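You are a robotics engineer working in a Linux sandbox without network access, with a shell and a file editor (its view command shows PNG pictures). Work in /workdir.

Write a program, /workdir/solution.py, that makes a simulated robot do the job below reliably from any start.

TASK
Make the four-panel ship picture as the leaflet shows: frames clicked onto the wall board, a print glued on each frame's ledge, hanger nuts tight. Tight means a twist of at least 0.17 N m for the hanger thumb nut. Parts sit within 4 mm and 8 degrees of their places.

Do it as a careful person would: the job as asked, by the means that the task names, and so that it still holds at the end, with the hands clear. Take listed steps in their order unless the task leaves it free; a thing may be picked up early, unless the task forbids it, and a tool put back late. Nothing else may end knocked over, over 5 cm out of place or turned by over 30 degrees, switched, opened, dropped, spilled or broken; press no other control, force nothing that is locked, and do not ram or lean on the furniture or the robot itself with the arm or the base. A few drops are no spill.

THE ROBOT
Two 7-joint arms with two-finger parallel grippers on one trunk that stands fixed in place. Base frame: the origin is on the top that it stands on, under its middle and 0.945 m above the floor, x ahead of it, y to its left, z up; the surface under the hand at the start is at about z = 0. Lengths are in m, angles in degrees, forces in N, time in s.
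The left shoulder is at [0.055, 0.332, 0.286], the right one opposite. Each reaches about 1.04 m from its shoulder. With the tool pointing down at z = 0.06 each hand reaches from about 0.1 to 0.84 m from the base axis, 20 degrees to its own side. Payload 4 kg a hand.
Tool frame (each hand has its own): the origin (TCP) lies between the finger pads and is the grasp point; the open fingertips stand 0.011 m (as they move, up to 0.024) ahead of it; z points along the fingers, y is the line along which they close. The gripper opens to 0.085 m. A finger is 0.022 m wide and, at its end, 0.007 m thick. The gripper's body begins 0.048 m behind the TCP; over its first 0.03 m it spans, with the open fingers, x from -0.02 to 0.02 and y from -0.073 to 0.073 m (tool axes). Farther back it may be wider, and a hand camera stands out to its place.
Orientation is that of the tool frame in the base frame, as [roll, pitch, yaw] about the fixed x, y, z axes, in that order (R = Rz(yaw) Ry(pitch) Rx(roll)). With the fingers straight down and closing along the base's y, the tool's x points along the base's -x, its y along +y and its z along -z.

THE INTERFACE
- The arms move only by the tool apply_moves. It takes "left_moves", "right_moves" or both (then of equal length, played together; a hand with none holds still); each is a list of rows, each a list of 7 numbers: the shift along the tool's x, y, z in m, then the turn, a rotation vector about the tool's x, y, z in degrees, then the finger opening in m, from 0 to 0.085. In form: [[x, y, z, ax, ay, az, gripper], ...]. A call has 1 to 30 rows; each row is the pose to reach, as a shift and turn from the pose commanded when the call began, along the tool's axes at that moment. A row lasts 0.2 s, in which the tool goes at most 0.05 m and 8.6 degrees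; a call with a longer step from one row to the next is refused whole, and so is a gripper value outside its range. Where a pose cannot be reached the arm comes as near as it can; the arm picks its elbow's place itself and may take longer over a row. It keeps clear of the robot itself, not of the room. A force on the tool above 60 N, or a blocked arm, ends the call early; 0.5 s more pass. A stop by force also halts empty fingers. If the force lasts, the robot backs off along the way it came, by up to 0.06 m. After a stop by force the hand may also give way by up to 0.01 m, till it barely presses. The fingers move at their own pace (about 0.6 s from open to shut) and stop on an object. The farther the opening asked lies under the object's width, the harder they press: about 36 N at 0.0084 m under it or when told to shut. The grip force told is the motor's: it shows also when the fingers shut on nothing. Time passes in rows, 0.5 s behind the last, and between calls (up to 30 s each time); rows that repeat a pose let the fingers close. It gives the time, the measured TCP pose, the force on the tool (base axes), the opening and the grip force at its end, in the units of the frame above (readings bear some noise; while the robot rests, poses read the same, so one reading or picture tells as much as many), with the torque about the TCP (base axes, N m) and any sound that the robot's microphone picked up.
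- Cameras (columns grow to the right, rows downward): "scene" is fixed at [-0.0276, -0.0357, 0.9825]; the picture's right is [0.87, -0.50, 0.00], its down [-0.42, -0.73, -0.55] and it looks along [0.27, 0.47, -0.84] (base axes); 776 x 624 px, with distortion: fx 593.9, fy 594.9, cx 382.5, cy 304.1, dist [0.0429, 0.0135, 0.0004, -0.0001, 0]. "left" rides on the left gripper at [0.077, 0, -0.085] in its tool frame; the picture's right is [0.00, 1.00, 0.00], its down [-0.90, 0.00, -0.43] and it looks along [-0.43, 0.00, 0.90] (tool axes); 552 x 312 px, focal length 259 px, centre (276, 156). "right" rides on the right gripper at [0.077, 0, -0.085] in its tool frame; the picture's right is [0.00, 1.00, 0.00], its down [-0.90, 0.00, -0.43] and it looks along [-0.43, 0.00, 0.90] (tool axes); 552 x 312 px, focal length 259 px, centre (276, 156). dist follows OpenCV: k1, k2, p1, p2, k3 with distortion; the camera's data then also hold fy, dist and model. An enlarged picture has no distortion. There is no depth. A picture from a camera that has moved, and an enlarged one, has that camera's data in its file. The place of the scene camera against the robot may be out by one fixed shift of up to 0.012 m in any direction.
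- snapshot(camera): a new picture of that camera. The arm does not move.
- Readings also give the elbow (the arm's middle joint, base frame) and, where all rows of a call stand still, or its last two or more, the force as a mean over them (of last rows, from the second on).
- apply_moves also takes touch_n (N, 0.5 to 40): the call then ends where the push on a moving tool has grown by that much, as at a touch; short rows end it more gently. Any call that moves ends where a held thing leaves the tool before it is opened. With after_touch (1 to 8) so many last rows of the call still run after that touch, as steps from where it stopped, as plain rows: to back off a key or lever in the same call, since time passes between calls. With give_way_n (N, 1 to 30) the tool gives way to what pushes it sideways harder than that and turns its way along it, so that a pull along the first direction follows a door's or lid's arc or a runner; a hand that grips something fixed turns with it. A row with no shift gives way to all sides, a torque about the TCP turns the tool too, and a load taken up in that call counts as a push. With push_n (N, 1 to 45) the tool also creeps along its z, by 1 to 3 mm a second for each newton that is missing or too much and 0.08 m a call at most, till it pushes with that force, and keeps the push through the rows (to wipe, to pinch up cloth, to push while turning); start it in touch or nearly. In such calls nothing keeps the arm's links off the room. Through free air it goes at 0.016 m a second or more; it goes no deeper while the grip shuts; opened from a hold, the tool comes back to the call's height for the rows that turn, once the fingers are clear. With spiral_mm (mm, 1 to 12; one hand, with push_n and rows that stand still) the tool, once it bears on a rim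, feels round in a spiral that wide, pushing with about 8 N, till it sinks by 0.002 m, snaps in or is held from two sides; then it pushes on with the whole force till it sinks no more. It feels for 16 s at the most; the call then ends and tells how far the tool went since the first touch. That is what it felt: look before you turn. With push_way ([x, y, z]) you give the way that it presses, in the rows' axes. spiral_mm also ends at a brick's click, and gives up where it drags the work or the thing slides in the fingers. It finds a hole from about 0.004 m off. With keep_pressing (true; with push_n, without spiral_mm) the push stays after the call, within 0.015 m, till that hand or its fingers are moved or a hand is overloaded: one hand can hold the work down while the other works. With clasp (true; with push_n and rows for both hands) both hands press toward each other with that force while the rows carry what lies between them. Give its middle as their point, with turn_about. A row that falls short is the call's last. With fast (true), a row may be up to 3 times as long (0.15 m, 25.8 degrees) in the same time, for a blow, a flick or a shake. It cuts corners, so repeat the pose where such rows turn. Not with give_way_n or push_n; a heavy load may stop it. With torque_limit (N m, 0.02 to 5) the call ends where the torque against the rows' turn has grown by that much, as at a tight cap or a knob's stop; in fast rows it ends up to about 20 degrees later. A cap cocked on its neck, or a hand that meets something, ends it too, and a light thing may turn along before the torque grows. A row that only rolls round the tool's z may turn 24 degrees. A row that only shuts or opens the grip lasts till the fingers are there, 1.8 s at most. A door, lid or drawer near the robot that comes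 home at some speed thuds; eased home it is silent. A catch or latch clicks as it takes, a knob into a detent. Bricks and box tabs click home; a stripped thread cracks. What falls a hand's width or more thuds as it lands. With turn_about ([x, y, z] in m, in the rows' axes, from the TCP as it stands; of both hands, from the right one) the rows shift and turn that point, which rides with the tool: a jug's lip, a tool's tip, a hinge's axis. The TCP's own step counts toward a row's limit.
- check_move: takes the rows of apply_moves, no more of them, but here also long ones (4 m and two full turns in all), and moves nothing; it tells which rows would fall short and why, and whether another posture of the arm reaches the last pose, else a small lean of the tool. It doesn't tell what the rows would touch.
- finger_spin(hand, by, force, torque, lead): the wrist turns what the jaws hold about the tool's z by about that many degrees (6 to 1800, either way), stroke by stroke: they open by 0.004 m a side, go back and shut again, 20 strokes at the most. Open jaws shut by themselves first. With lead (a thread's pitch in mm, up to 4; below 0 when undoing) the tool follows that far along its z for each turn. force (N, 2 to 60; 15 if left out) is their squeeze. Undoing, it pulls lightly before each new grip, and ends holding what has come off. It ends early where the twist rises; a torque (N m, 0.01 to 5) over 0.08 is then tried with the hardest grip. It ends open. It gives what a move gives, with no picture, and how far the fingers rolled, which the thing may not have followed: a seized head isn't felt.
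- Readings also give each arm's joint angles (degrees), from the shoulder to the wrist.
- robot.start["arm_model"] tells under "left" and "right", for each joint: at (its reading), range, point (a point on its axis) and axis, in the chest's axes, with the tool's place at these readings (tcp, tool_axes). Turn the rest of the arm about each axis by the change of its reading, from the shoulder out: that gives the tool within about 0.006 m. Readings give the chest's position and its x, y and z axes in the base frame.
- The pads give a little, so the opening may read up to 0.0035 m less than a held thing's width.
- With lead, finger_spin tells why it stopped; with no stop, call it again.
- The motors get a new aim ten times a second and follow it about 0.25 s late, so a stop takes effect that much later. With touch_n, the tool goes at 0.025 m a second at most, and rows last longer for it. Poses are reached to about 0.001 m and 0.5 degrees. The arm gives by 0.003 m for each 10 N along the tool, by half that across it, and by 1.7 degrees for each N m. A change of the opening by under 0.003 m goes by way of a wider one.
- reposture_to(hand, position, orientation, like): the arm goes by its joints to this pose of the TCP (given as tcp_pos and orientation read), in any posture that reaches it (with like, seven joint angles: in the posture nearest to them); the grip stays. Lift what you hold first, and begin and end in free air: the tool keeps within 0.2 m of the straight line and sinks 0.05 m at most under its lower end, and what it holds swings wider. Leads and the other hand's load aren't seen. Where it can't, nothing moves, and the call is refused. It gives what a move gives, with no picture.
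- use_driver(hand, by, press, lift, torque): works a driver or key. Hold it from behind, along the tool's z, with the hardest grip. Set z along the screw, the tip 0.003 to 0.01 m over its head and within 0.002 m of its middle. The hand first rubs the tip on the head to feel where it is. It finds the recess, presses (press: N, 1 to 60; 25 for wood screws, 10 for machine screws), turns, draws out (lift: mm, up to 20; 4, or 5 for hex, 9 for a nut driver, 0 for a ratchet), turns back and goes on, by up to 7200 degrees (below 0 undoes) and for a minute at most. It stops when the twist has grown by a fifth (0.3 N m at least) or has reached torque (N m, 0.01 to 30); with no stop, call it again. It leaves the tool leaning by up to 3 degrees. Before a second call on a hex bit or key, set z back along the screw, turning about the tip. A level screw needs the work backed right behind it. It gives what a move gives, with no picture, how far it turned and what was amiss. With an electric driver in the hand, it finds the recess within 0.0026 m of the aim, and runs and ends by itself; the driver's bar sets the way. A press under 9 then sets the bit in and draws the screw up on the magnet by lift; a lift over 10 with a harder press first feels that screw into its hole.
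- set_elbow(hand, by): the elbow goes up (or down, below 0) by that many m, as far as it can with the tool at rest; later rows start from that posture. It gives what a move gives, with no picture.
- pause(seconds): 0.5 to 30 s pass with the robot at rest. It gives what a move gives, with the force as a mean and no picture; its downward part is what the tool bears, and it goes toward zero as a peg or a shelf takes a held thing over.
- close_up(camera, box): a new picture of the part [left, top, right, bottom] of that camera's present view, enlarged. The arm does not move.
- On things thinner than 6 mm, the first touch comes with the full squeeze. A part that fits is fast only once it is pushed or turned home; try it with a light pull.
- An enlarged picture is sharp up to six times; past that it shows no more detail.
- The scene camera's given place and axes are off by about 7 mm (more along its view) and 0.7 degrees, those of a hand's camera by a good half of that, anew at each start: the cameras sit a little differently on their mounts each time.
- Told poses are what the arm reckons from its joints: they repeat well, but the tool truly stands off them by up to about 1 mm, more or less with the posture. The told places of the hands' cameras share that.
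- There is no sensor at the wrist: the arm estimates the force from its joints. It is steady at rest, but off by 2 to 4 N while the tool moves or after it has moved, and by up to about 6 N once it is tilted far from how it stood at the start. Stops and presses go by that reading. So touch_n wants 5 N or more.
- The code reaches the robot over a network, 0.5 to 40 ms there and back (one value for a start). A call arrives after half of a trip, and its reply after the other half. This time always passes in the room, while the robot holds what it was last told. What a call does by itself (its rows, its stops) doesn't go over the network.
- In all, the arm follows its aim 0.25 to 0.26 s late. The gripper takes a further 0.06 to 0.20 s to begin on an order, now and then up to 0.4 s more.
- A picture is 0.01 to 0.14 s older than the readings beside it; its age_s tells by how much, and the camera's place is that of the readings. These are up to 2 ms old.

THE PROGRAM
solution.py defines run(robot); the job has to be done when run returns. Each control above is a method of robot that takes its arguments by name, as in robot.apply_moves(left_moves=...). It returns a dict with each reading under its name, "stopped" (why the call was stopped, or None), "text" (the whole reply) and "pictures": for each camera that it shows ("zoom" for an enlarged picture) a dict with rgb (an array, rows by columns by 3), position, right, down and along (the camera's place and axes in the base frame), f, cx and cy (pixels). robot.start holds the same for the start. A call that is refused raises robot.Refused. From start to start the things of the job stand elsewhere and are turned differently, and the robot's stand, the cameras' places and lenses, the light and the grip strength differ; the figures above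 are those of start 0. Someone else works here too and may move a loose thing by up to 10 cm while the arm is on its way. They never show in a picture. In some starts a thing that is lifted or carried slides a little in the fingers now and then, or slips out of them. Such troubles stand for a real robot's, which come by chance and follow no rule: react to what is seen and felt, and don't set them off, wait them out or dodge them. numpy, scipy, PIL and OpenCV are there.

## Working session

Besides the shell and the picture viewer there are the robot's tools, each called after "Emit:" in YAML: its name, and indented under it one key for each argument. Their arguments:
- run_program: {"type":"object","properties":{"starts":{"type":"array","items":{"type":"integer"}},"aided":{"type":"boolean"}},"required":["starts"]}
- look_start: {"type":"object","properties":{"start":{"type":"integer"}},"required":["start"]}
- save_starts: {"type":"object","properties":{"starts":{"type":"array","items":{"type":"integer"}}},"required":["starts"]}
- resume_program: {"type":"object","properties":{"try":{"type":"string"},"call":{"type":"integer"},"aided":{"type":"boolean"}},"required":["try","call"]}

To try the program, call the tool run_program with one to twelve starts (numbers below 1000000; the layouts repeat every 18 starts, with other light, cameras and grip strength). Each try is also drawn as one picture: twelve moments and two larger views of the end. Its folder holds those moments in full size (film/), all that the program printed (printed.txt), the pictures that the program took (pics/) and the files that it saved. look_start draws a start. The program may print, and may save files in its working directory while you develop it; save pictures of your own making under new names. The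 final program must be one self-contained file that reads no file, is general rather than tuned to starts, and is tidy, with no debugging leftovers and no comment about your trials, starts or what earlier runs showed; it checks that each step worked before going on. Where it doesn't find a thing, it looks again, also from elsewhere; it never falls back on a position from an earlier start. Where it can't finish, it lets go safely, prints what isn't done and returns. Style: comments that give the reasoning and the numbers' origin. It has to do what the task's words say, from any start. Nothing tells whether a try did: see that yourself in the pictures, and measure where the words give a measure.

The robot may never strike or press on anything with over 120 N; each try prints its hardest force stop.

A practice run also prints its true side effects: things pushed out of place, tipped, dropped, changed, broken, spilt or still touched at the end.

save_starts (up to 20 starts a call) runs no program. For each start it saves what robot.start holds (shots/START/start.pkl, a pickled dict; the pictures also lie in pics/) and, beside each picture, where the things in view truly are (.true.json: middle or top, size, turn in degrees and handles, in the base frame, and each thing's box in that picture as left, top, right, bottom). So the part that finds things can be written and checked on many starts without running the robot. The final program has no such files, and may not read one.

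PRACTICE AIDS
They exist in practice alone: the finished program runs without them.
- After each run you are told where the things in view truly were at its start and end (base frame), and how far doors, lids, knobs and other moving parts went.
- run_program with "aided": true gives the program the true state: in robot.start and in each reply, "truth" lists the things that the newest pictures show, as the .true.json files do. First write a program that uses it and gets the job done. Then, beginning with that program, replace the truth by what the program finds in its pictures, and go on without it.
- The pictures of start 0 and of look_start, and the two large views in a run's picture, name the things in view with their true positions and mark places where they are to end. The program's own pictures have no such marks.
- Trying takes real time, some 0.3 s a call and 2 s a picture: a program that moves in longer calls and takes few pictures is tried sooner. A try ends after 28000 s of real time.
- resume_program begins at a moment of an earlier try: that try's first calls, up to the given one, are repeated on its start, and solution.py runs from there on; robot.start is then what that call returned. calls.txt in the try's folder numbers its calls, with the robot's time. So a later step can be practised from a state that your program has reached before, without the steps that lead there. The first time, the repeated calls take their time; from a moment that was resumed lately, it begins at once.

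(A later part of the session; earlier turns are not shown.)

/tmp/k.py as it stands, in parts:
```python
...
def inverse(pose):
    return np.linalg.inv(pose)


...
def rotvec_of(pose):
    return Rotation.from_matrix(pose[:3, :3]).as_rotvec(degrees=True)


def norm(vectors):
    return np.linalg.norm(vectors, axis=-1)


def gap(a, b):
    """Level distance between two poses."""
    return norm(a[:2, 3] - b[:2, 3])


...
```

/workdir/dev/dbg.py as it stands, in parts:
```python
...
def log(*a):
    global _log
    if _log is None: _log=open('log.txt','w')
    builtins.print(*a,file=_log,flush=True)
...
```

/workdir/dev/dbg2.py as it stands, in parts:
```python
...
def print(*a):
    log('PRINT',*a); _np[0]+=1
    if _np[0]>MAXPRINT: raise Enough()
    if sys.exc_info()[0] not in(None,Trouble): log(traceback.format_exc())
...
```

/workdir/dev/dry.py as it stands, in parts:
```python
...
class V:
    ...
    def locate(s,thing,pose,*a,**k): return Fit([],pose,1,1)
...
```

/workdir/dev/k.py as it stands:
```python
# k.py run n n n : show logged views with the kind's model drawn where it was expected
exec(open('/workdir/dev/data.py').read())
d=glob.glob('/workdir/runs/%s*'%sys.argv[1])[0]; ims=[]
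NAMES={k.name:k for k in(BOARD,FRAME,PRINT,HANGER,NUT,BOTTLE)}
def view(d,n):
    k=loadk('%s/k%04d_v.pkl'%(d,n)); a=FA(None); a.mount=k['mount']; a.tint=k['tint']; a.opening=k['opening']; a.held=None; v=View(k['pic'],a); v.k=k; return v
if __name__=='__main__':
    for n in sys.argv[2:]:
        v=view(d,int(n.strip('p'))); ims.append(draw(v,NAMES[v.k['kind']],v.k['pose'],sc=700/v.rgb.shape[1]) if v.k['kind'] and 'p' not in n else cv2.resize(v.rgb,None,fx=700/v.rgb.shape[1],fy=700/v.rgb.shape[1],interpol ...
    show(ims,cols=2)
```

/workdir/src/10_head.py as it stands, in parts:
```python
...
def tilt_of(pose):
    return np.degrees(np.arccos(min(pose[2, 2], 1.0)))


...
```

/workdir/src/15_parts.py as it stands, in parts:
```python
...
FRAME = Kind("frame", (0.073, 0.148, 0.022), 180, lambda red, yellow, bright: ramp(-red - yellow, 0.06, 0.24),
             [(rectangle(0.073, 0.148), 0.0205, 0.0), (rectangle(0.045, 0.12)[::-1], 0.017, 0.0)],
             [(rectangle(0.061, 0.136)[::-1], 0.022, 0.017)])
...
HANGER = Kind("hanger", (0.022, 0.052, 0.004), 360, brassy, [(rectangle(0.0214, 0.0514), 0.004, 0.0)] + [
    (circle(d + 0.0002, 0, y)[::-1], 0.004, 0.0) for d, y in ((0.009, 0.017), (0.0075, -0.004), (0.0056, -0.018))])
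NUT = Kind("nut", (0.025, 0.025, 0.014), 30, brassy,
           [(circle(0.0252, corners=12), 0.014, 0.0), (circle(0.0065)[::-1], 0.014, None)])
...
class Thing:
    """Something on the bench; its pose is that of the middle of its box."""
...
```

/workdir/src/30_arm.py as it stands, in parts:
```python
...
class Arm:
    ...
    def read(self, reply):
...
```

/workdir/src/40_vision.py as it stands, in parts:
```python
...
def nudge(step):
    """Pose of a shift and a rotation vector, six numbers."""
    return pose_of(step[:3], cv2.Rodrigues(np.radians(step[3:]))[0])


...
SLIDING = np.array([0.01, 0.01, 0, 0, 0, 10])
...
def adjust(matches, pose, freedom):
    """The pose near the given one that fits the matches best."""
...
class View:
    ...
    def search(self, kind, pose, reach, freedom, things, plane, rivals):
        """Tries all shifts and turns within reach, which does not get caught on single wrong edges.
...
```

View /workdir/v/m.png

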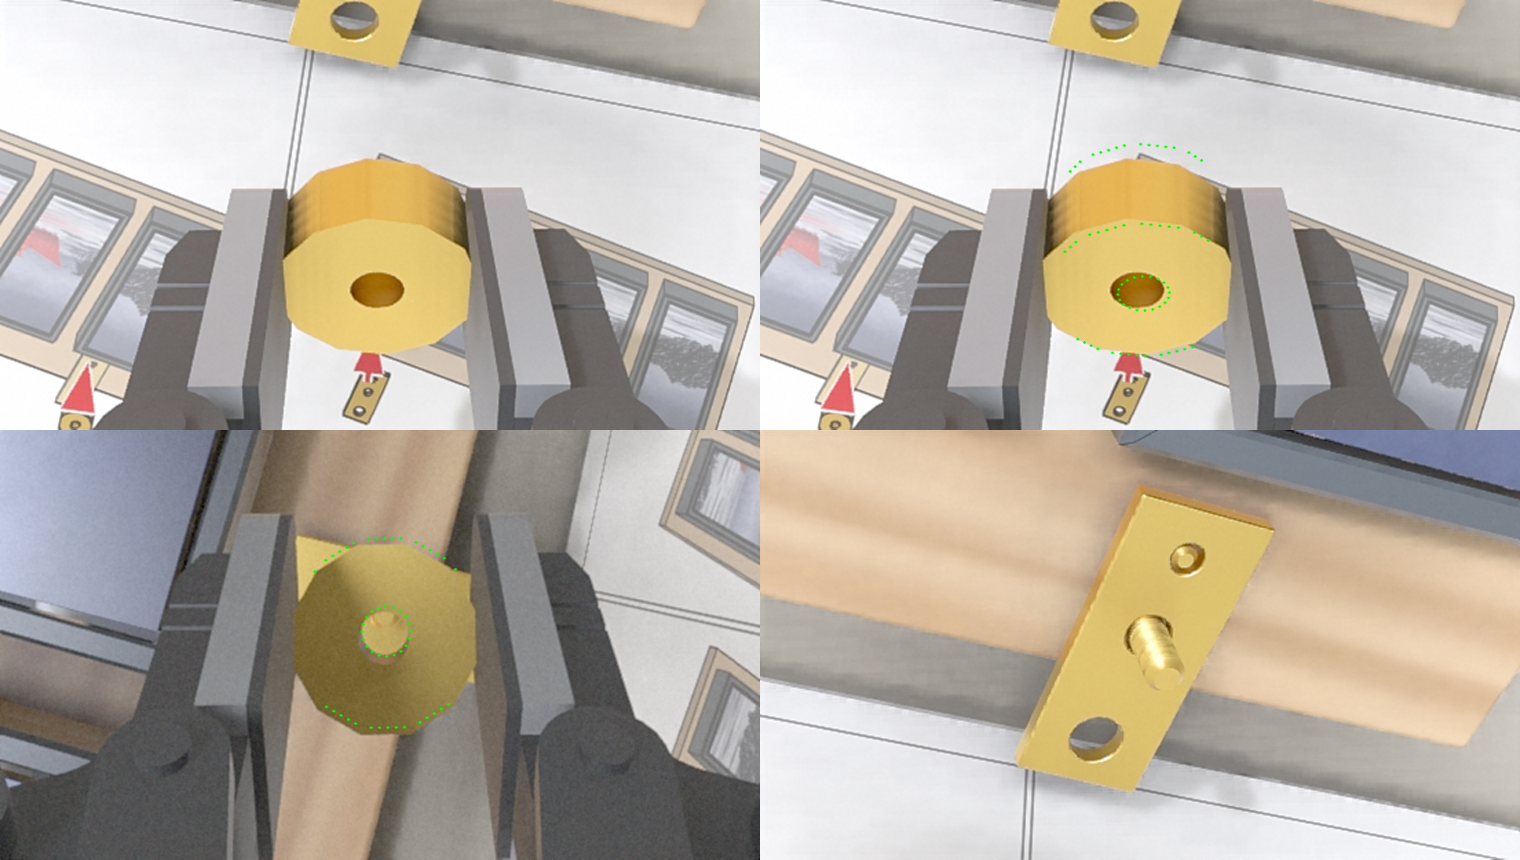

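```bash
cd /workdir && cat > dev/t_load.py <<'E'
import sys; A=sys.argv[1:]; sys.argv=['','035']
exec(open('/workdir/dev/k.py').read().split("if __name__")[0])
import re,multiprocessing as mp
K=dict(nut=NUT,hanger=HANGER,frame=FRAME)
def cases(kind):
    for f in sorted(glob.glob('/workdir/runs/03[6-9]*/log.txt')+glob.glob('/workdir/runs/04*/log.txt')):
        L=open(f,errors='ignore').read().split('\n'); first=False
        for i,l in enumerate(L):
            if '~pick' in l: first=True
            if l.startswith('    ~see_load '+kind) and 'see_load' not in L[i-1] and 'vs truth' in l:
                n=[re.search(r'#(\d+) (close|snap)',x) for x in L[i-4:i]]; n=[x for x in n if x]
                if n and first: yield os.path.dirname(f),int(n[-1].group(1)),kind
                first=False
HELD=np.array([.0007,.0007,.004,4,4,4])
def old(view,part,guess,pads):
    near = view.locate(part, guess, 0.003, plane=pads)
    far = view.locate(part, guess, min(0.015, part.kind.radius / 3), plane=pads)
    far = view.locate(part, far.pose, 0.003, plane=pads)
    matches, pose, share, _ = near if near.merit > 0.88 * far.merit else far
    change = inverse(guess) @ pose
    lean, sunk = rotvec_of(change) @ pads[2], change[2, 3]
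    lean *= abs(np.radians(lean)) * part.kind.radius > 0.0025
    sunk *= abs(sunk) > 0.0015
    pose = guess @ nudge(np.r_[change[:2, 3], sunk, lean * pads[2]])
    return adjust(matches, pose, SLIDING),share
exec(open('/workdir/dev/t_load_new.py').read())
def one(c):
    d,n,kind=c; v=view(d,n); guess=v.k['pose']; part=Thing(K[kind],guess); pads=(inverse(v.tool)@guess)[[0,2,1],:3]
    u=min([u for u in v.k['truth'] if kind in u['name'] and 'rest' not in u['name'] and (kind!='hanger' or 'nut' not in u['name'])],key=lambda u:norm(u['centre']-guess[:3,3]))
    r=[os.path.basename(d),n,np.round((u['centre']-guess[:3,3])*1e3,1),u['tilt']]
    for f in(old,new):
        p,s=f(v,part,guess,pads); r.append((np.round((p-guess)[:3,3]*1e3,1),round(tilt_of(p)),round(s,2)))
    return r
if __name__=='__main__':
    cv2.setNumThreads(1)
    for kind in A[0].split(','):
        with mp.Pool(2) as P: R=P.map(one,list(cases(kind)))
        R=[r for r in R if norm(r[2])<15]; print(kind,len(R))
        for i in(4,5):
            e=np.array([r[i][0]-r[2] for r in R]); print('  rms xy %.2f z %.2f  max xy %.1f z %.1f tilt rms %.1f'%(np.sqrt((e[:,:2]**2).sum(1).mean()),np.sqrt((e[:,2]**2).mean()),norm(e[:,:2]).max(),abs(e[:,2]).max(),np.sqrt(np.mean([(r[i][1]-r[3])**2 for r in R]))))
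        if len(A)>1:
            for r in R:
                if norm(r[2][2:])>1.5 or norm(r[5][0])>1.3 or r[5][2]<.7 or r[3]>2: print('   ',r[0],r[1],'true',r[2],r[3],'| old',*r[4],'| new',*r[5])
E
cat > dev/t_load_new.py <<'E'
def new(view,part,guess,pads):
    still=view.locate(part,guess,0.002,SLIDING/5)
    far = view.locate(part, guess, min(0.015, part.kind.radius / 3),HELD*3, plane=pads)
    far = view.locate(part, far.pose, 0.003,HELD, plane=pads)
    if gap(still.pose,guess)<.0012 and still.merit>.9*far.merit: return still.pose,still.share
    f=still if still.merit>far.merit else far
    return adjust(f.matches,guess,HELD),f.share
E
export OMP_NUM_THREADS=1; time python3 dev/t_load.py nut,hanger v
```

```text
Traceback (most recent call last):
  File "/workdir/dev/t_load.py", line 37, in <module>
    with mp.Pool(2) as P: R=P.map(one,list(cases(kind)))
                                      ~~~~^^^^^^^^^^^^^
  File "/workdir/dev/t_load.py", line 12, in cases
    if n and first: yield os.path.dirname(f),int(n[-1].group(1)),kind
                          ^^
NameError: name 'os' is not defined. Did you mean: 'ks'? Or did you forget to import 'os'?

real	0m0.525s
user	0m0.413s
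sys	0m0.076s
```

```bash
cd /workdir && sed -i 's/^import re,multi/import os,re,multi/' dev/t_load.py && export OMP_NUM_THREADS=1; time python3 dev/t_load.py nut,hanger v
```

```text
nut 42
  rms xy 1.53 z 1.50  max xy 4.3 z 6.4 tilt rms 0.9
  rms xy 1.79 z 1.21  max xy 5.3 z 3.7 tilt rms 1.6
    036_start118 506 true [ 0.5  0.3 -0.1] 1 | old [-1.   0.5  2.2] 0 0.79 | new [ 1.5 -1.6 -2.3] 4 0.71
    036_start118 637 true [ 0.1  0.1 -0.1] 0 | old [-0.2  0.  -0. ] 0 0.78 | new [ 2.5 -2.5 -3.8] 6 0.66
    037_start113 468 true [ 2.3 -1.2  0.7] 2 | old [1.4 0.2 0. ] 0 0.98 | new [ 1.3 -0.1 -0.3] 4 0.98
    037_start127 564 true [0.9 0.6 0.9] 1 | old [ 0.4 -0.7 -0. ] 0 0.84 | new [-0.9  0.  -1.1] 4 0.83
    037_start129 581 true [-1.5  0.8 -0.5] 0 | old [-0.3  0.2 -1.6] 0 0.88 | new [-1.   0.4 -1.8] 3 0.89
    037_start129 710 true [-1.4 -0.1 -0.1] 2 | old [ 0.  -0.3 -0. ] 0 0.75 | new [ 0.  -0.3 -0. ] 0 0.68
    037_start130 438 true [-0.1 -0.8  0. ] 1 | old [-0.7 -0.1 -1.6] 0 0.86 | new [-1.3  0.3 -1.6] 4 0.89
    037_start130 647 true [ 0.  -0.6 -0.6] 1 | old [-0.2 -0.2 -0. ] 0 0.71 | new [-0.2  0.1 -0. ] 0 0.36
    037_start130 684 true [ 0.1 -0.4  0.2] 0 | old [-0.2 -0.2  0. ] 0 0.85 | new [ 0.6  0.5 -1.2] 3 0.88
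    037_start133 486 true [0.9 1.1 0.1] 0 | old [ 0.3 -0.   2. ] 0 0.78 | new [ 0.2 -0.1  1.7] 0 0.78
    037_start133 619 true [-1.7  1.2  0.1] 1 | old [-1.5  0.8  0. ] 0 0.78 | new [-0.4  0.4  1.2] 1 0.78
    037_start134 550 true [-1.3  0.4 -0.2] 1 | old [-0.8  0.7 -0. ] 0 0.72 | new [ 2.9 -2.9 -2. ] 1 0.74
    037_start134 691 true [ 0.2 -0.9  0.6] 1 | old [-0.8  0.8  3.6] 0 0.76 | new [-1.   1.   3.3] 1 0.84
    037_start137 630 true [ 2.2 -0.8 -0. ] 1 | old [ 0.6 -1.1  2. ] 0 0.79 | new [ 0.5 -0.8  1.5] 1 0.79
    037_start138 590 true [2.7 0.3 0.2] 1 | old [-0.1 -1.6  0. ] 0 0.74 | new [ 0.4 -0.8 -0.2] 2 0.43
    037_start138 632 true [-0.9 -1.1  1. ] 1 | old [-0.5  1.1  1.5] 0 0.85 | new [-0.2  1.   1.3] 1 0.83
    037_start138 660 true [ 1.1 -1.   0.3] 1 | old [ 2.4  0.7 -0. ] 0 0.81 | new [1.8 0.5 0.8] 1 0.79
    038_start146 490 true [-0.7 -1.5  0.1] 1 | old [-1.2 -0.2  0. ] 0 0.95 | new [-0.8 -0.2  1.3] 1 0.95
    038_start158 567 true [2.3 1.6 0.8] 0 | old [ 6.6  2.1 -5.6] 0 0.54 | new [0.1 0.2 2.3] 0 0.78
    038_start159 499 true [-0.3  0.5  0.5] 1 | old [-0.3 -0.3  1.8] 0 0.87 | new [-0.2 -0.2  2.1] 2 0.84
    038_start159 633 true [ 0.9  0.  -0.1] 0 | old [-0.6  0.3  1.8] 0 0.81 | new [-0.1 -0.2  0. ] 0 0.68
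    038_start160 630 true [-0.6 -1.4 -0.2] 0 | old [ 0.4  0.3 -0. ] 0 0.71 | new [-0.   1.5 -0.3] 1 0.58
    038_start72 246 true [0.7 1.5 0.2] 1 | old [-0.3  0.3  1.8] 0 0.82 | new [-0.4  0.   1.7] 1 0.93
hanger 42
  rms xy 1.25 z 1.80  max xy 2.9 z 4.5 tilt rms 1.2
  rms xy 1.23 z 1.62  max xy 2.6 z 3.7 tilt rms 1.6
    036_start118 408 true [ 0.4  0.3 -0.5] 0 | old [-0.2 -0.2  0. ] 0 0.89 | new [-0.4 -0.2  1.4] 0 0.89
    036_start118 429 true [-0.4  0.  -0.3] 0 | old [-0.5 -0.3 -3.5] 0 0.83 | new [ 1.4 -0.3 -3.4] 4 0.84
    036_start36 394 true [ 0.6  0.4 -0.3] 0 | old [ 0.3 -0.2  3.6] 0 0.95 | new [ 1.5 -0.2  3.4] 3 0.95
    036_start36 416 true [0.4 0.7 0.3] 0 | old [0.2 0.2 2.8] 0 0.89 | new [-0.7  0.1  2.5] 1 0.89
    036_start54 397 true [ 0.5 -0.2  0. ] 0 | old [-0.1 -0.2  2.7] 0 0.96 | new [ 1.  -0.1  2.7] 2 0.96
    036_start54 420 true [-1.2 -0.3  0.3] 0 | old [-0.1  0.1  2. ] 0 0.93 | new [-1.   0.1  1.9] 2 0.94
    037_start113 446 true [ 0.8 -0.9  0.2] 1 | old [ 0.6 -0.3  1.9] 0 0.92 | new [-0.7 -0.3  1.6] 1 0.89
    037_start127 504 true [0.9 0.3 0.5] 0 | old [-1.   0.3  0. ] 0 0.86 | new [-0.5  0.3  1.5] 1 0.89
    037_start129 489 true [-1.1  0.6  0. ] 0 | old [-0.3 -0.1 -4. ] 0 0.9 | new [ 1.4 -0.1 -3.6] 4 0.92
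    037_start133 439 true [-0.6  0.7 -0.1] 0 | old [ 0.2  0.  -0. ] 0 0.85 | new [1.2 0.1 1.3] 0 0.81
    037_start137 408 true [ 0.7  0.3 -0.1] 0 | old [-0.1  0.5  3.5] 0 0.88 | new [-0.1 -1.   3. ] 2 0.88
    037_start137 429 true [0.9 0.5 0.1] 1 | old [0.  0.1 0. ] 0 0.91 | new [0.1 0.5 1.2] 2 0.91
    037_start138 469 true [-0.5  0.4 -0.1] 3 | old [-1.6  1.4 -0. ] 0 0.94 | new [0.2 1.2 0.9] 4 0.94
    038_start158 485 true [-0.7 -0.  -0.1] 3 | old [-2.2 -0.  -0. ] 0 0.94 | new [-0.5 -0.   0.2] 3 0.93
    038_start158 538 true [-0.3  0.4  0.2] 0 | old [ 0.5 -0.1  1.5] 0 0.89 | new [-0.5 -0.1  1.5] 1 0.89
    038_start159 447 true [-0.1  0.9 -0.2] 0 | old [-0.5 -0.1  3.5] 0 0.93 | new [ 0.8 -0.   3.3] 2 0.93
    038_start159 473 true [ 0.8  0.2 -0.2] 0 | old [ 0.1 -0.5  0. ] 0 0.86 | new [ 0.3 -0.5  1.2] 2 0.89
    038_start160 427 true [0.6 0.5 0.9] 0 | old [-0.1  0.5  3.4] 0 0.95 | new [1.2 0.4 3.2] 3 0.94
    038_start54 333 true [ 0.3 -0.4  0.3] 0 | old [-0.2  0.5  2.6] 0 0.96 | new [1.  0.4 2.6] 2 0.96
    038_start72 63 true [-0.1  0.5  0.1] 0 | old [-0.2  0.3  2.2] 0 0.93 | new [0.7 0.2 2.6] 3 0.92
real	0m24.436s
user	0m41.184s
sys	0m1.324s
```

```bash
cd /workdir && cat > dev/t_load_new.py <<'E'
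def new(view,part,guess,pads):
    still=view.locate(part,guess,0.003,np.array([.001,.001,0,0,0,10]))
    return still.pose,still.share
E
export OMP_NUM_THREADS=1; sed -i 's/if norm(r\[2\]\[2:\])>1.5 or norm(r\[5\]\[0\])>1.3 or r\[5\]\[2\]<.7 or r\[3\]>2/if norm(r[2][2:])>1.5 or norm(r[5][0])>1.1 or r[5][2]<.7/' dev/t_load.py; time python3 dev/t_load.py nut,hanger,frame v
```

```text
nut 42
  rms xy 1.53 z 1.50  max xy 4.3 z 6.4 tilt rms 0.9
  rms xy 1.57 z 0.51  max xy 5.2 z 1.5 tilt rms 0.9
    036_start118 506 true [ 0.5  0.3 -0.1] 1 | old [-1.   0.5  2.2] 0 0.79 | new [-0.2 -0.2 -0. ] 0 0.58
    036_start118 637 true [ 0.1  0.1 -0.1] 0 | old [-0.2  0.  -0. ] 0 0.78 | new [ 0.1 -0.3  0. ] 0 0.6
    036_start36 437 true [0.6 0.5 0.5] 1 | old [-0.1 -0.2 -0. ] 0 0.89 | new [-0.1 -0.2 -0. ] 0 0.67
    037_start113 468 true [ 2.3 -1.2  0.7] 2 | old [1.4 0.2 0. ] 0 0.98 | new [1.4 0.2 0. ] 0 0.93
    037_start127 564 true [0.9 0.6 0.9] 1 | old [ 0.4 -0.7 -0. ] 0 0.84 | new [-0.2 -0.5 -0. ] 0 0.65
    037_start127 694 true [-0.2 -0.5 -0.5] 0 | old [-0.2 -0.4  0. ] 0 0.79 | new [ 0.1 -0.2  0. ] 0 0.23
    037_start129 710 true [-1.4 -0.1 -0.1] 2 | old [ 0.  -0.3 -0. ] 0 0.75 | new [ 0.  -0.3 -0. ] 0 0.68
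    037_start130 647 true [ 0.  -0.6 -0.6] 1 | old [-0.2 -0.2 -0. ] 0 0.71 | new [-0.2  0.1 -0. ] 0 0.28
    037_start133 486 true [0.9 1.1 0.1] 0 | old [ 0.3 -0.   2. ] 0 0.78 | new [-0.1  1.4 -0. ] 0 0.42
    037_start133 619 true [-1.7  1.2  0.1] 1 | old [-1.5  0.8  0. ] 0 0.78 | new [-1.7  0.8  0. ] 0 0.46
    037_start134 550 true [-1.3  0.4 -0.2] 1 | old [-0.8  0.7 -0. ] 0 0.72 | new [ 2.9 -2.6  0. ] 0 0.19
    037_start134 691 true [ 0.2 -0.9  0.6] 1 | old [-0.8  0.8  3.6] 0 0.76 | new [ 0.4 -0.3  0. ] 0 0.48
    037_start137 452 true [0.2 1.7 0.7] 0 | old [-0.1 -0.1  0. ] 0 0.82 | new [ 0.3 -0.4 -0. ] 0 0.62
    037_start137 630 true [ 2.2 -0.8 -0. ] 1 | old [ 0.6 -1.1  2. ] 0 0.79 | new [ 0.  -0.5  0. ] 0 0.39
    037_start138 590 true [2.7 0.3 0.2] 1 | old [-0.1 -1.6  0. ] 0 0.74 | new [ 0.  -1.4  0. ] 0 0.57
    037_start138 632 true [-0.9 -1.1  1. ] 1 | old [-0.5  1.1  1.5] 0 0.85 | new [-1.   0.9 -0. ] 0 0.75
    037_start138 660 true [ 1.1 -1.   0.3] 1 | old [ 2.4  0.7 -0. ] 0 0.81 | new [2.  0.8 0. ] 0 0.59
    037_start138 694 true [-0.8 -0.1  0.6] 1 | old [0.2 1.3 0. ] 0 0.81 | new [0.2 1.3 0. ] 0 0.61
    037_start138 868 true [ 1.7 -0.7 -0. ] 1 | old [ 1.6 -1.5 -2.2] 0 0.78 | new [ 0.5 -1.2 -0. ] 0 0.11
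    038_start146 490 true [-0.7 -1.5  0.1] 1 | old [-1.2 -0.2  0. ] 0 0.95 | new [-1.3 -0.2  0. ] 0 0.89
    038_start146 651 true [-0.2  0.4  0.1] 0 | old [-0.1  0.6 -0. ] 0 0.8 | new [-0.1  0.7 -0. ] 0 0.57
    038_start150 522 true [1.  0.2 0.6] 1 | old [ 0.2 -0.  -0. ] 0 0.97 | new [ 0.1  0.1 -0. ] 0 0.64
    038_start158 567 true [2.3 1.6 0.8] 0 | old [ 6.6  2.1 -5.6] 0 0.54 | new [ 2.3  0.7 -0. ] 0 0.43
    038_start159 499 true [-0.3  0.5  0.5] 1 | old [-0.3 -0.3  1.8] 0 0.87 | new [-0.3 -0.6  0. ] 0 0.59
    038_start160 630 true [-0.6 -1.4 -0.2] 0 | old [ 0.4  0.3 -0. ] 0 0.71 | new [ 0.4  0.6 -0. ] 0 0.19
    038_start72 117 true [ 0.3 -1.   0.3] 0 | old [-0.9 -0.3  0. ] 0 0.85 | new [-1.1 -0.2  0. ] 0 0.24
    038_start72 246 true [0.7 1.5 0.2] 1 | old [-0.3  0.3  1.8] 0 0.82 | new [-0.5 -0.1 -0. ] 0 0.62
hanger 42
  rms xy 1.25 z 1.80  max xy 2.9 z 4.5 tilt rms 1.2
  rms xy 1.08 z 0.36  max xy 2.2 z 0.9 tilt rms 0.7
    036_start118 408 true [ 0.4  0.3 -0.5] 0 | old [-0.2 -0.2  0. ] 0 0.89 | new [-0.5 -0.2 -0. ] 0 0.41
    036_start36 394 true [ 0.6  0.4 -0.3] 0 | old [ 0.3 -0.2  3.6] 0 0.95 | new [ 1.  -0.2 -0. ] 0 0.64
    037_start127 504 true [0.9 0.3 0.5] 0 | old [-1.   0.3  0. ] 0 0.86 | new [-0.3  0.3  0. ] 0 0.62
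    037_start127 530 true [ 0.8  0.1 -0.3] 0 | old [-0.4  0.3  0. ] 0 0.93 | new [-0.6  0.3  0. ] 0 0.52
    037_start130 387 true [ 0.6 -0.3  0.2] 0 | old [-0.8 -0.2  0. ] 0 0.94 | new [-0.3 -0.2  0. ] 0 0.66
    037_start130 412 true [ 0.5 -0.4 -0. ] 0 | old [-0.5 -0.2  0. ] 0 0.95 | new [ 0.4 -0.2 -0. ] 0 0.67
    037_start133 439 true [-0.6  0.7 -0.1] 0 | old [ 0.2  0.  -0. ] 0 0.85 | new [-0.1  0.1 -0. ] 0 0.48
    037_start133 460 true [-0.5  1.  -0. ] 0 | old [-0.8  0.   0. ] 0 0.94 | new [-0.3  0.1  0. ] 0 0.63
    037_start134 524 true [-0.3 -0.7 -0.3] 1 | old [ 0.2 -0.1  0. ] 0 0.95 | new [-0. -0.  0.] 0 0.65
    037_start137 408 true [ 0.7  0.3 -0.1] 0 | old [-0.1  0.5  3.5] 0 0.88 | new [-0.1  0.1 -0. ] 0 0.41
    037_start137 429 true [0.9 0.5 0.1] 1 | old [0.  0.1 0. ] 0 0.91 | new [0.1 0.4 0. ] 0 0.49
    037_start138 414 true [ 1.7 -0.5  0.9] 0 | old [-1.1 -1.1  0. ] 0 0.91 | new [-0.4 -1.1  0. ] 0 0.81
    037_start138 469 true [-0.5  0.4 -0.1] 3 | old [-1.6  1.4 -0. ] 0 0.94 | new [-1.1  1.3 -0. ] 0 0.46
    038_start146 467 true [ 0.2 -0.8  0.3] 0 | old [ 0.8  0.1 -0. ] 0 0.86 | new [ 0.8  0.1 -0. ] 0 0.5
    038_start156 432 true [ 0.8 -0.9 -0.3] 0 | old [ 0.1 -0.1  0. ] 0 0.82 | new [ 0.6 -0.   0. ] 0 0.46
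    038_start156 455 true [-0.  -0.5  0.2] 0 | old [-0.1 -0.1  0. ] 0 0.83 | new [-0.8 -0.2  0. ] 0 0.43
    038_start157 457 true [ 1.2 -0.6  0.4] 0 | old [-0.4 -0.   0. ] 0 0.93 | new [ 0.1 -0.  -0. ] 0 0.67
    038_start158 485 true [-0.7 -0.  -0.1] 3 | old [-2.2 -0.  -0. ] 0 0.94 | new [-1.  -0.1 -0. ] 0 0.64
    038_start158 538 true [-0.3  0.4  0.2] 0 | old [ 0.5 -0.1  1.5] 0 0.89 | new [ 0.5 -0.1  0. ] 0 0.43
    038_start159 447 true [-0.1  0.9 -0.2] 0 | old [-0.5 -0.1  3.5] 0 0.93 | new [ 0.9  0.1 -0. ] 0 0.43
    038_start159 473 true [ 0.8  0.2 -0.2] 0 | old [ 0.1 -0.5  0. ] 0 0.86 | new [ 0.8 -0.5  0. ] 0 0.63
    038_start160 427 true [0.6 0.5 0.9] 0 | old [-0.1  0.5  3.4] 0 0.95 | new [ 0.7  0.4 -0. ] 0 0.56
    038_start54 333 true [ 0.3 -0.4  0.3] 0 | old [-0.2  0.5  2.6] 0 0.96 | new [-0.2  0.6 -0. ] 0 0.55
    038_start72 63 true [-0.1  0.5  0.1] 0 | old [-0.2  0.3  2.2] 0 0.93 | new [0.5 0.4 0. ] 0 0.58
frame 112
  rms xy 1.16 z 0.49  max xy 3.8 z 2.0 tilt rms 0.2
  rms xy 1.34 z 1.62  max xy 3.9 z 7.1 tilt rms 0.2
    036_start113 55 true [ 0.4 -0.8 -0.5] 0 | old [ 0.2  0.4 -1.8] 0 0.91 | new [-0.4  1.1  0. ] 0 0.74
    036_start113 97 true [-1.4 -0.6 -4. ] 0 | old [-1.2  0.5 -6. ] 0 0.9 | new [-1.6 -1.9 -0. ] 0 0.49
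    036_start113 120 true [ 0.  -0.9 -0.4] 0 | old [-0.4  0.5 -1.5] 0 0.8 | new [0.5 1.  0. ] 0 0.72
    036_start113 148 true [ 0.9 -1.  -0.3] 0 | old [ 0.1  0.4 -2.2] 0 0.85 | new [ 0.4  1.2 -0. ] 0 0.67
    036_start118 77 true [ 1.1 -0.  -3.5] 0 | old [ 0.2  0.2 -3.7] 0 0.77 | new [ 0.7  0.3 -0. ] 0 0.39
    036_start36 97 true [ 0.5  0.2 -0.3] 0 | old [ 0.8 -0.3 -0. ] 0 0.83 | new [-1.5 -0.3  0. ] 0 0.73
    037_start113 55 true [ 0.8 -0.1  0.1] 0 | old [-0.1  0.1  0. ] 0 0.84 | new [-0.1  1.1  0. ] 0 0.84
    037_start113 97 true [-1.4 -1.3 -7.1] 1 | old [-1.5  0.6 -7.5] 0 0.9 | new [ 0.8 -1.4 -0. ] 0 0.51
    037_start113 117 true [ 0.3 -1.  -0.2] 0 | old [-0.2  0.6  0. ] 0 0.82 | new [0.3 1.2 0. ] 0 0.67
    037_start122 96 true [-0.3  0.7 -1.9] 1 | old [ 0.1  0.2 -2.1] 0 0.86 | new [0.3 1.  0. ] 0 0.69
    037_start122 116 true [ 0.4  0.  -6.9] 1 | old [ 0.7  0.2 -7. ] 0 0.88 | new [-2.7  2.4  0. ] 0 0.46
    037_start122 138 true [-0.6 -0.2 -6.7] 0 | old [-0.3  0.2 -7.1] 0 0.88 | new [ 0.2 -2.  -0. ] 0 0.65
    037_start128 118 true [-0.4 -0.5  0.6] 0 | old [-2.6  0.1 -0. ] 0 0.76 | new [-2.4  0.1 -0. ] 0 0.71
    037_start132 98 true [ 0.4 -1.5 -3.6] 1 | old [ 0.  -0.4 -3.9] 0 0.85 | new [-0.1  1.3  0. ] 0 0.58
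    037_start133 149 true [ 0.6  0.9 -0.1] 0 | old [ 1.3 -0.3 -0. ] 0 0.79 | new [ 1.3 -0.3 -0. ] 0 0.8
    037_start135 98 true [-1.1 -0.   0.9] 0 | old [-0.1  0.1 -0. ] 0 0.83 | new [-0.5  0.1 -0. ] 0 0.67
    037_start137 57 true [0.7 2.3 0. ] 0 | old [-0.1 -1.4 -0. ] 0 0.72 | new [0.  0.5 0. ] 0 0.66
    037_start138 58 true [-1.1 -0.8 -3.2] 0 | old [-0.6  0.2 -3. ] 0 0.92 | new [-0.6  0.6  0. ] 0 0.58
    037_start138 98 true [-0.2 -0.6  0.7] 0 | old [-0.   0.8  0. ] 0 0.81 | new [0.2 1.3 0. ] 0 0.69
    037_start138 118 true [ 2.5 -0.  -0.3] 0 | old [ 0.4 -0.3  0. ] 0 0.74 | new [ 0.7 -0.9  0. ] 0 0.81
    038_start0 75 true [-0.6  0.2 -0.7] 0 | old [-0.9  0.1 -1.8] 0 0.8 | new [-1.   0.8  0. ] 0 0.63
    038_start0 98 true [-0.1 -0.3 -0.7] 0 | old [-0.8  0.1 -1.7] 0 0.8 | new [-0.5  0.9 -0. ] 0 0.52
    038_start0 119 true [ 0.7  0.2 -0.4] 0 | old [-0.2  0.1 -1.6] 0 0.74 | new [ 0.1  0.9 -0. ] 0 0.62
    038_start153 117 true [-0.3  0.3 -5.9] 1 | old [ 0.5  0.2 -6.5] 0 0.88 | new [ 0.3 -1.9 -0. ] 0 0.51
    038_start156 98 true [ 0.9 -0.3  0.6] 0 | old [ 2.2  0.3 -0. ] 0 0.66 | new [ 2.1  1.  -0. ] 0 0.66
    038_start156 119 true [ 0.3 -0.8  0.1] 0 | old [-0.3 -0.1  0. ] 0 0.78 | new [-0.2 -0.4 -0. ] 0 0.64
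    038_start158 97 true [-1.1 -0.2 -6.9] 1 | old [-0.1  0.2 -7.1] 0 0.84 | new [-3.  -1.6  0. ] 0 0.44
    038_start159 75 true [0.2 0.4 0.2] 0 | old [ 1.  -0.4  0. ] 0 0.87 | new [ 1.2 -0.4 -0. ] 0 0.72
    038_start159 96 true [-1.   0.9  0.1] 0 | old [-2.1 -0.2 -0. ] 0 0.93 | new [-1.9 -0.3 -0. ] 0 0.89
    038_start159 119 true [-1.4  0.7 -0.5] 0 | old [-2.7  0.2  0. ] 0 0.77 | new [-0.1  0.2  0. ] 0 0.66
    038_start161 94 true [-3.9 -0.7 -0.1] 0 | old [-4.1  0.2  0. ] 0 0.79 | new [-4.6  0.2  0. ] 0 0.79
    038_start161 116 true [ 0.7 -1.4  0.5] 0 | old [-2.4  0.1  0. ] 0 0.85 | new [-2.4  0.2  0. ] 0 0.83
real	0m33.713s
user	0m59.406s
sys	0m2.431s
```

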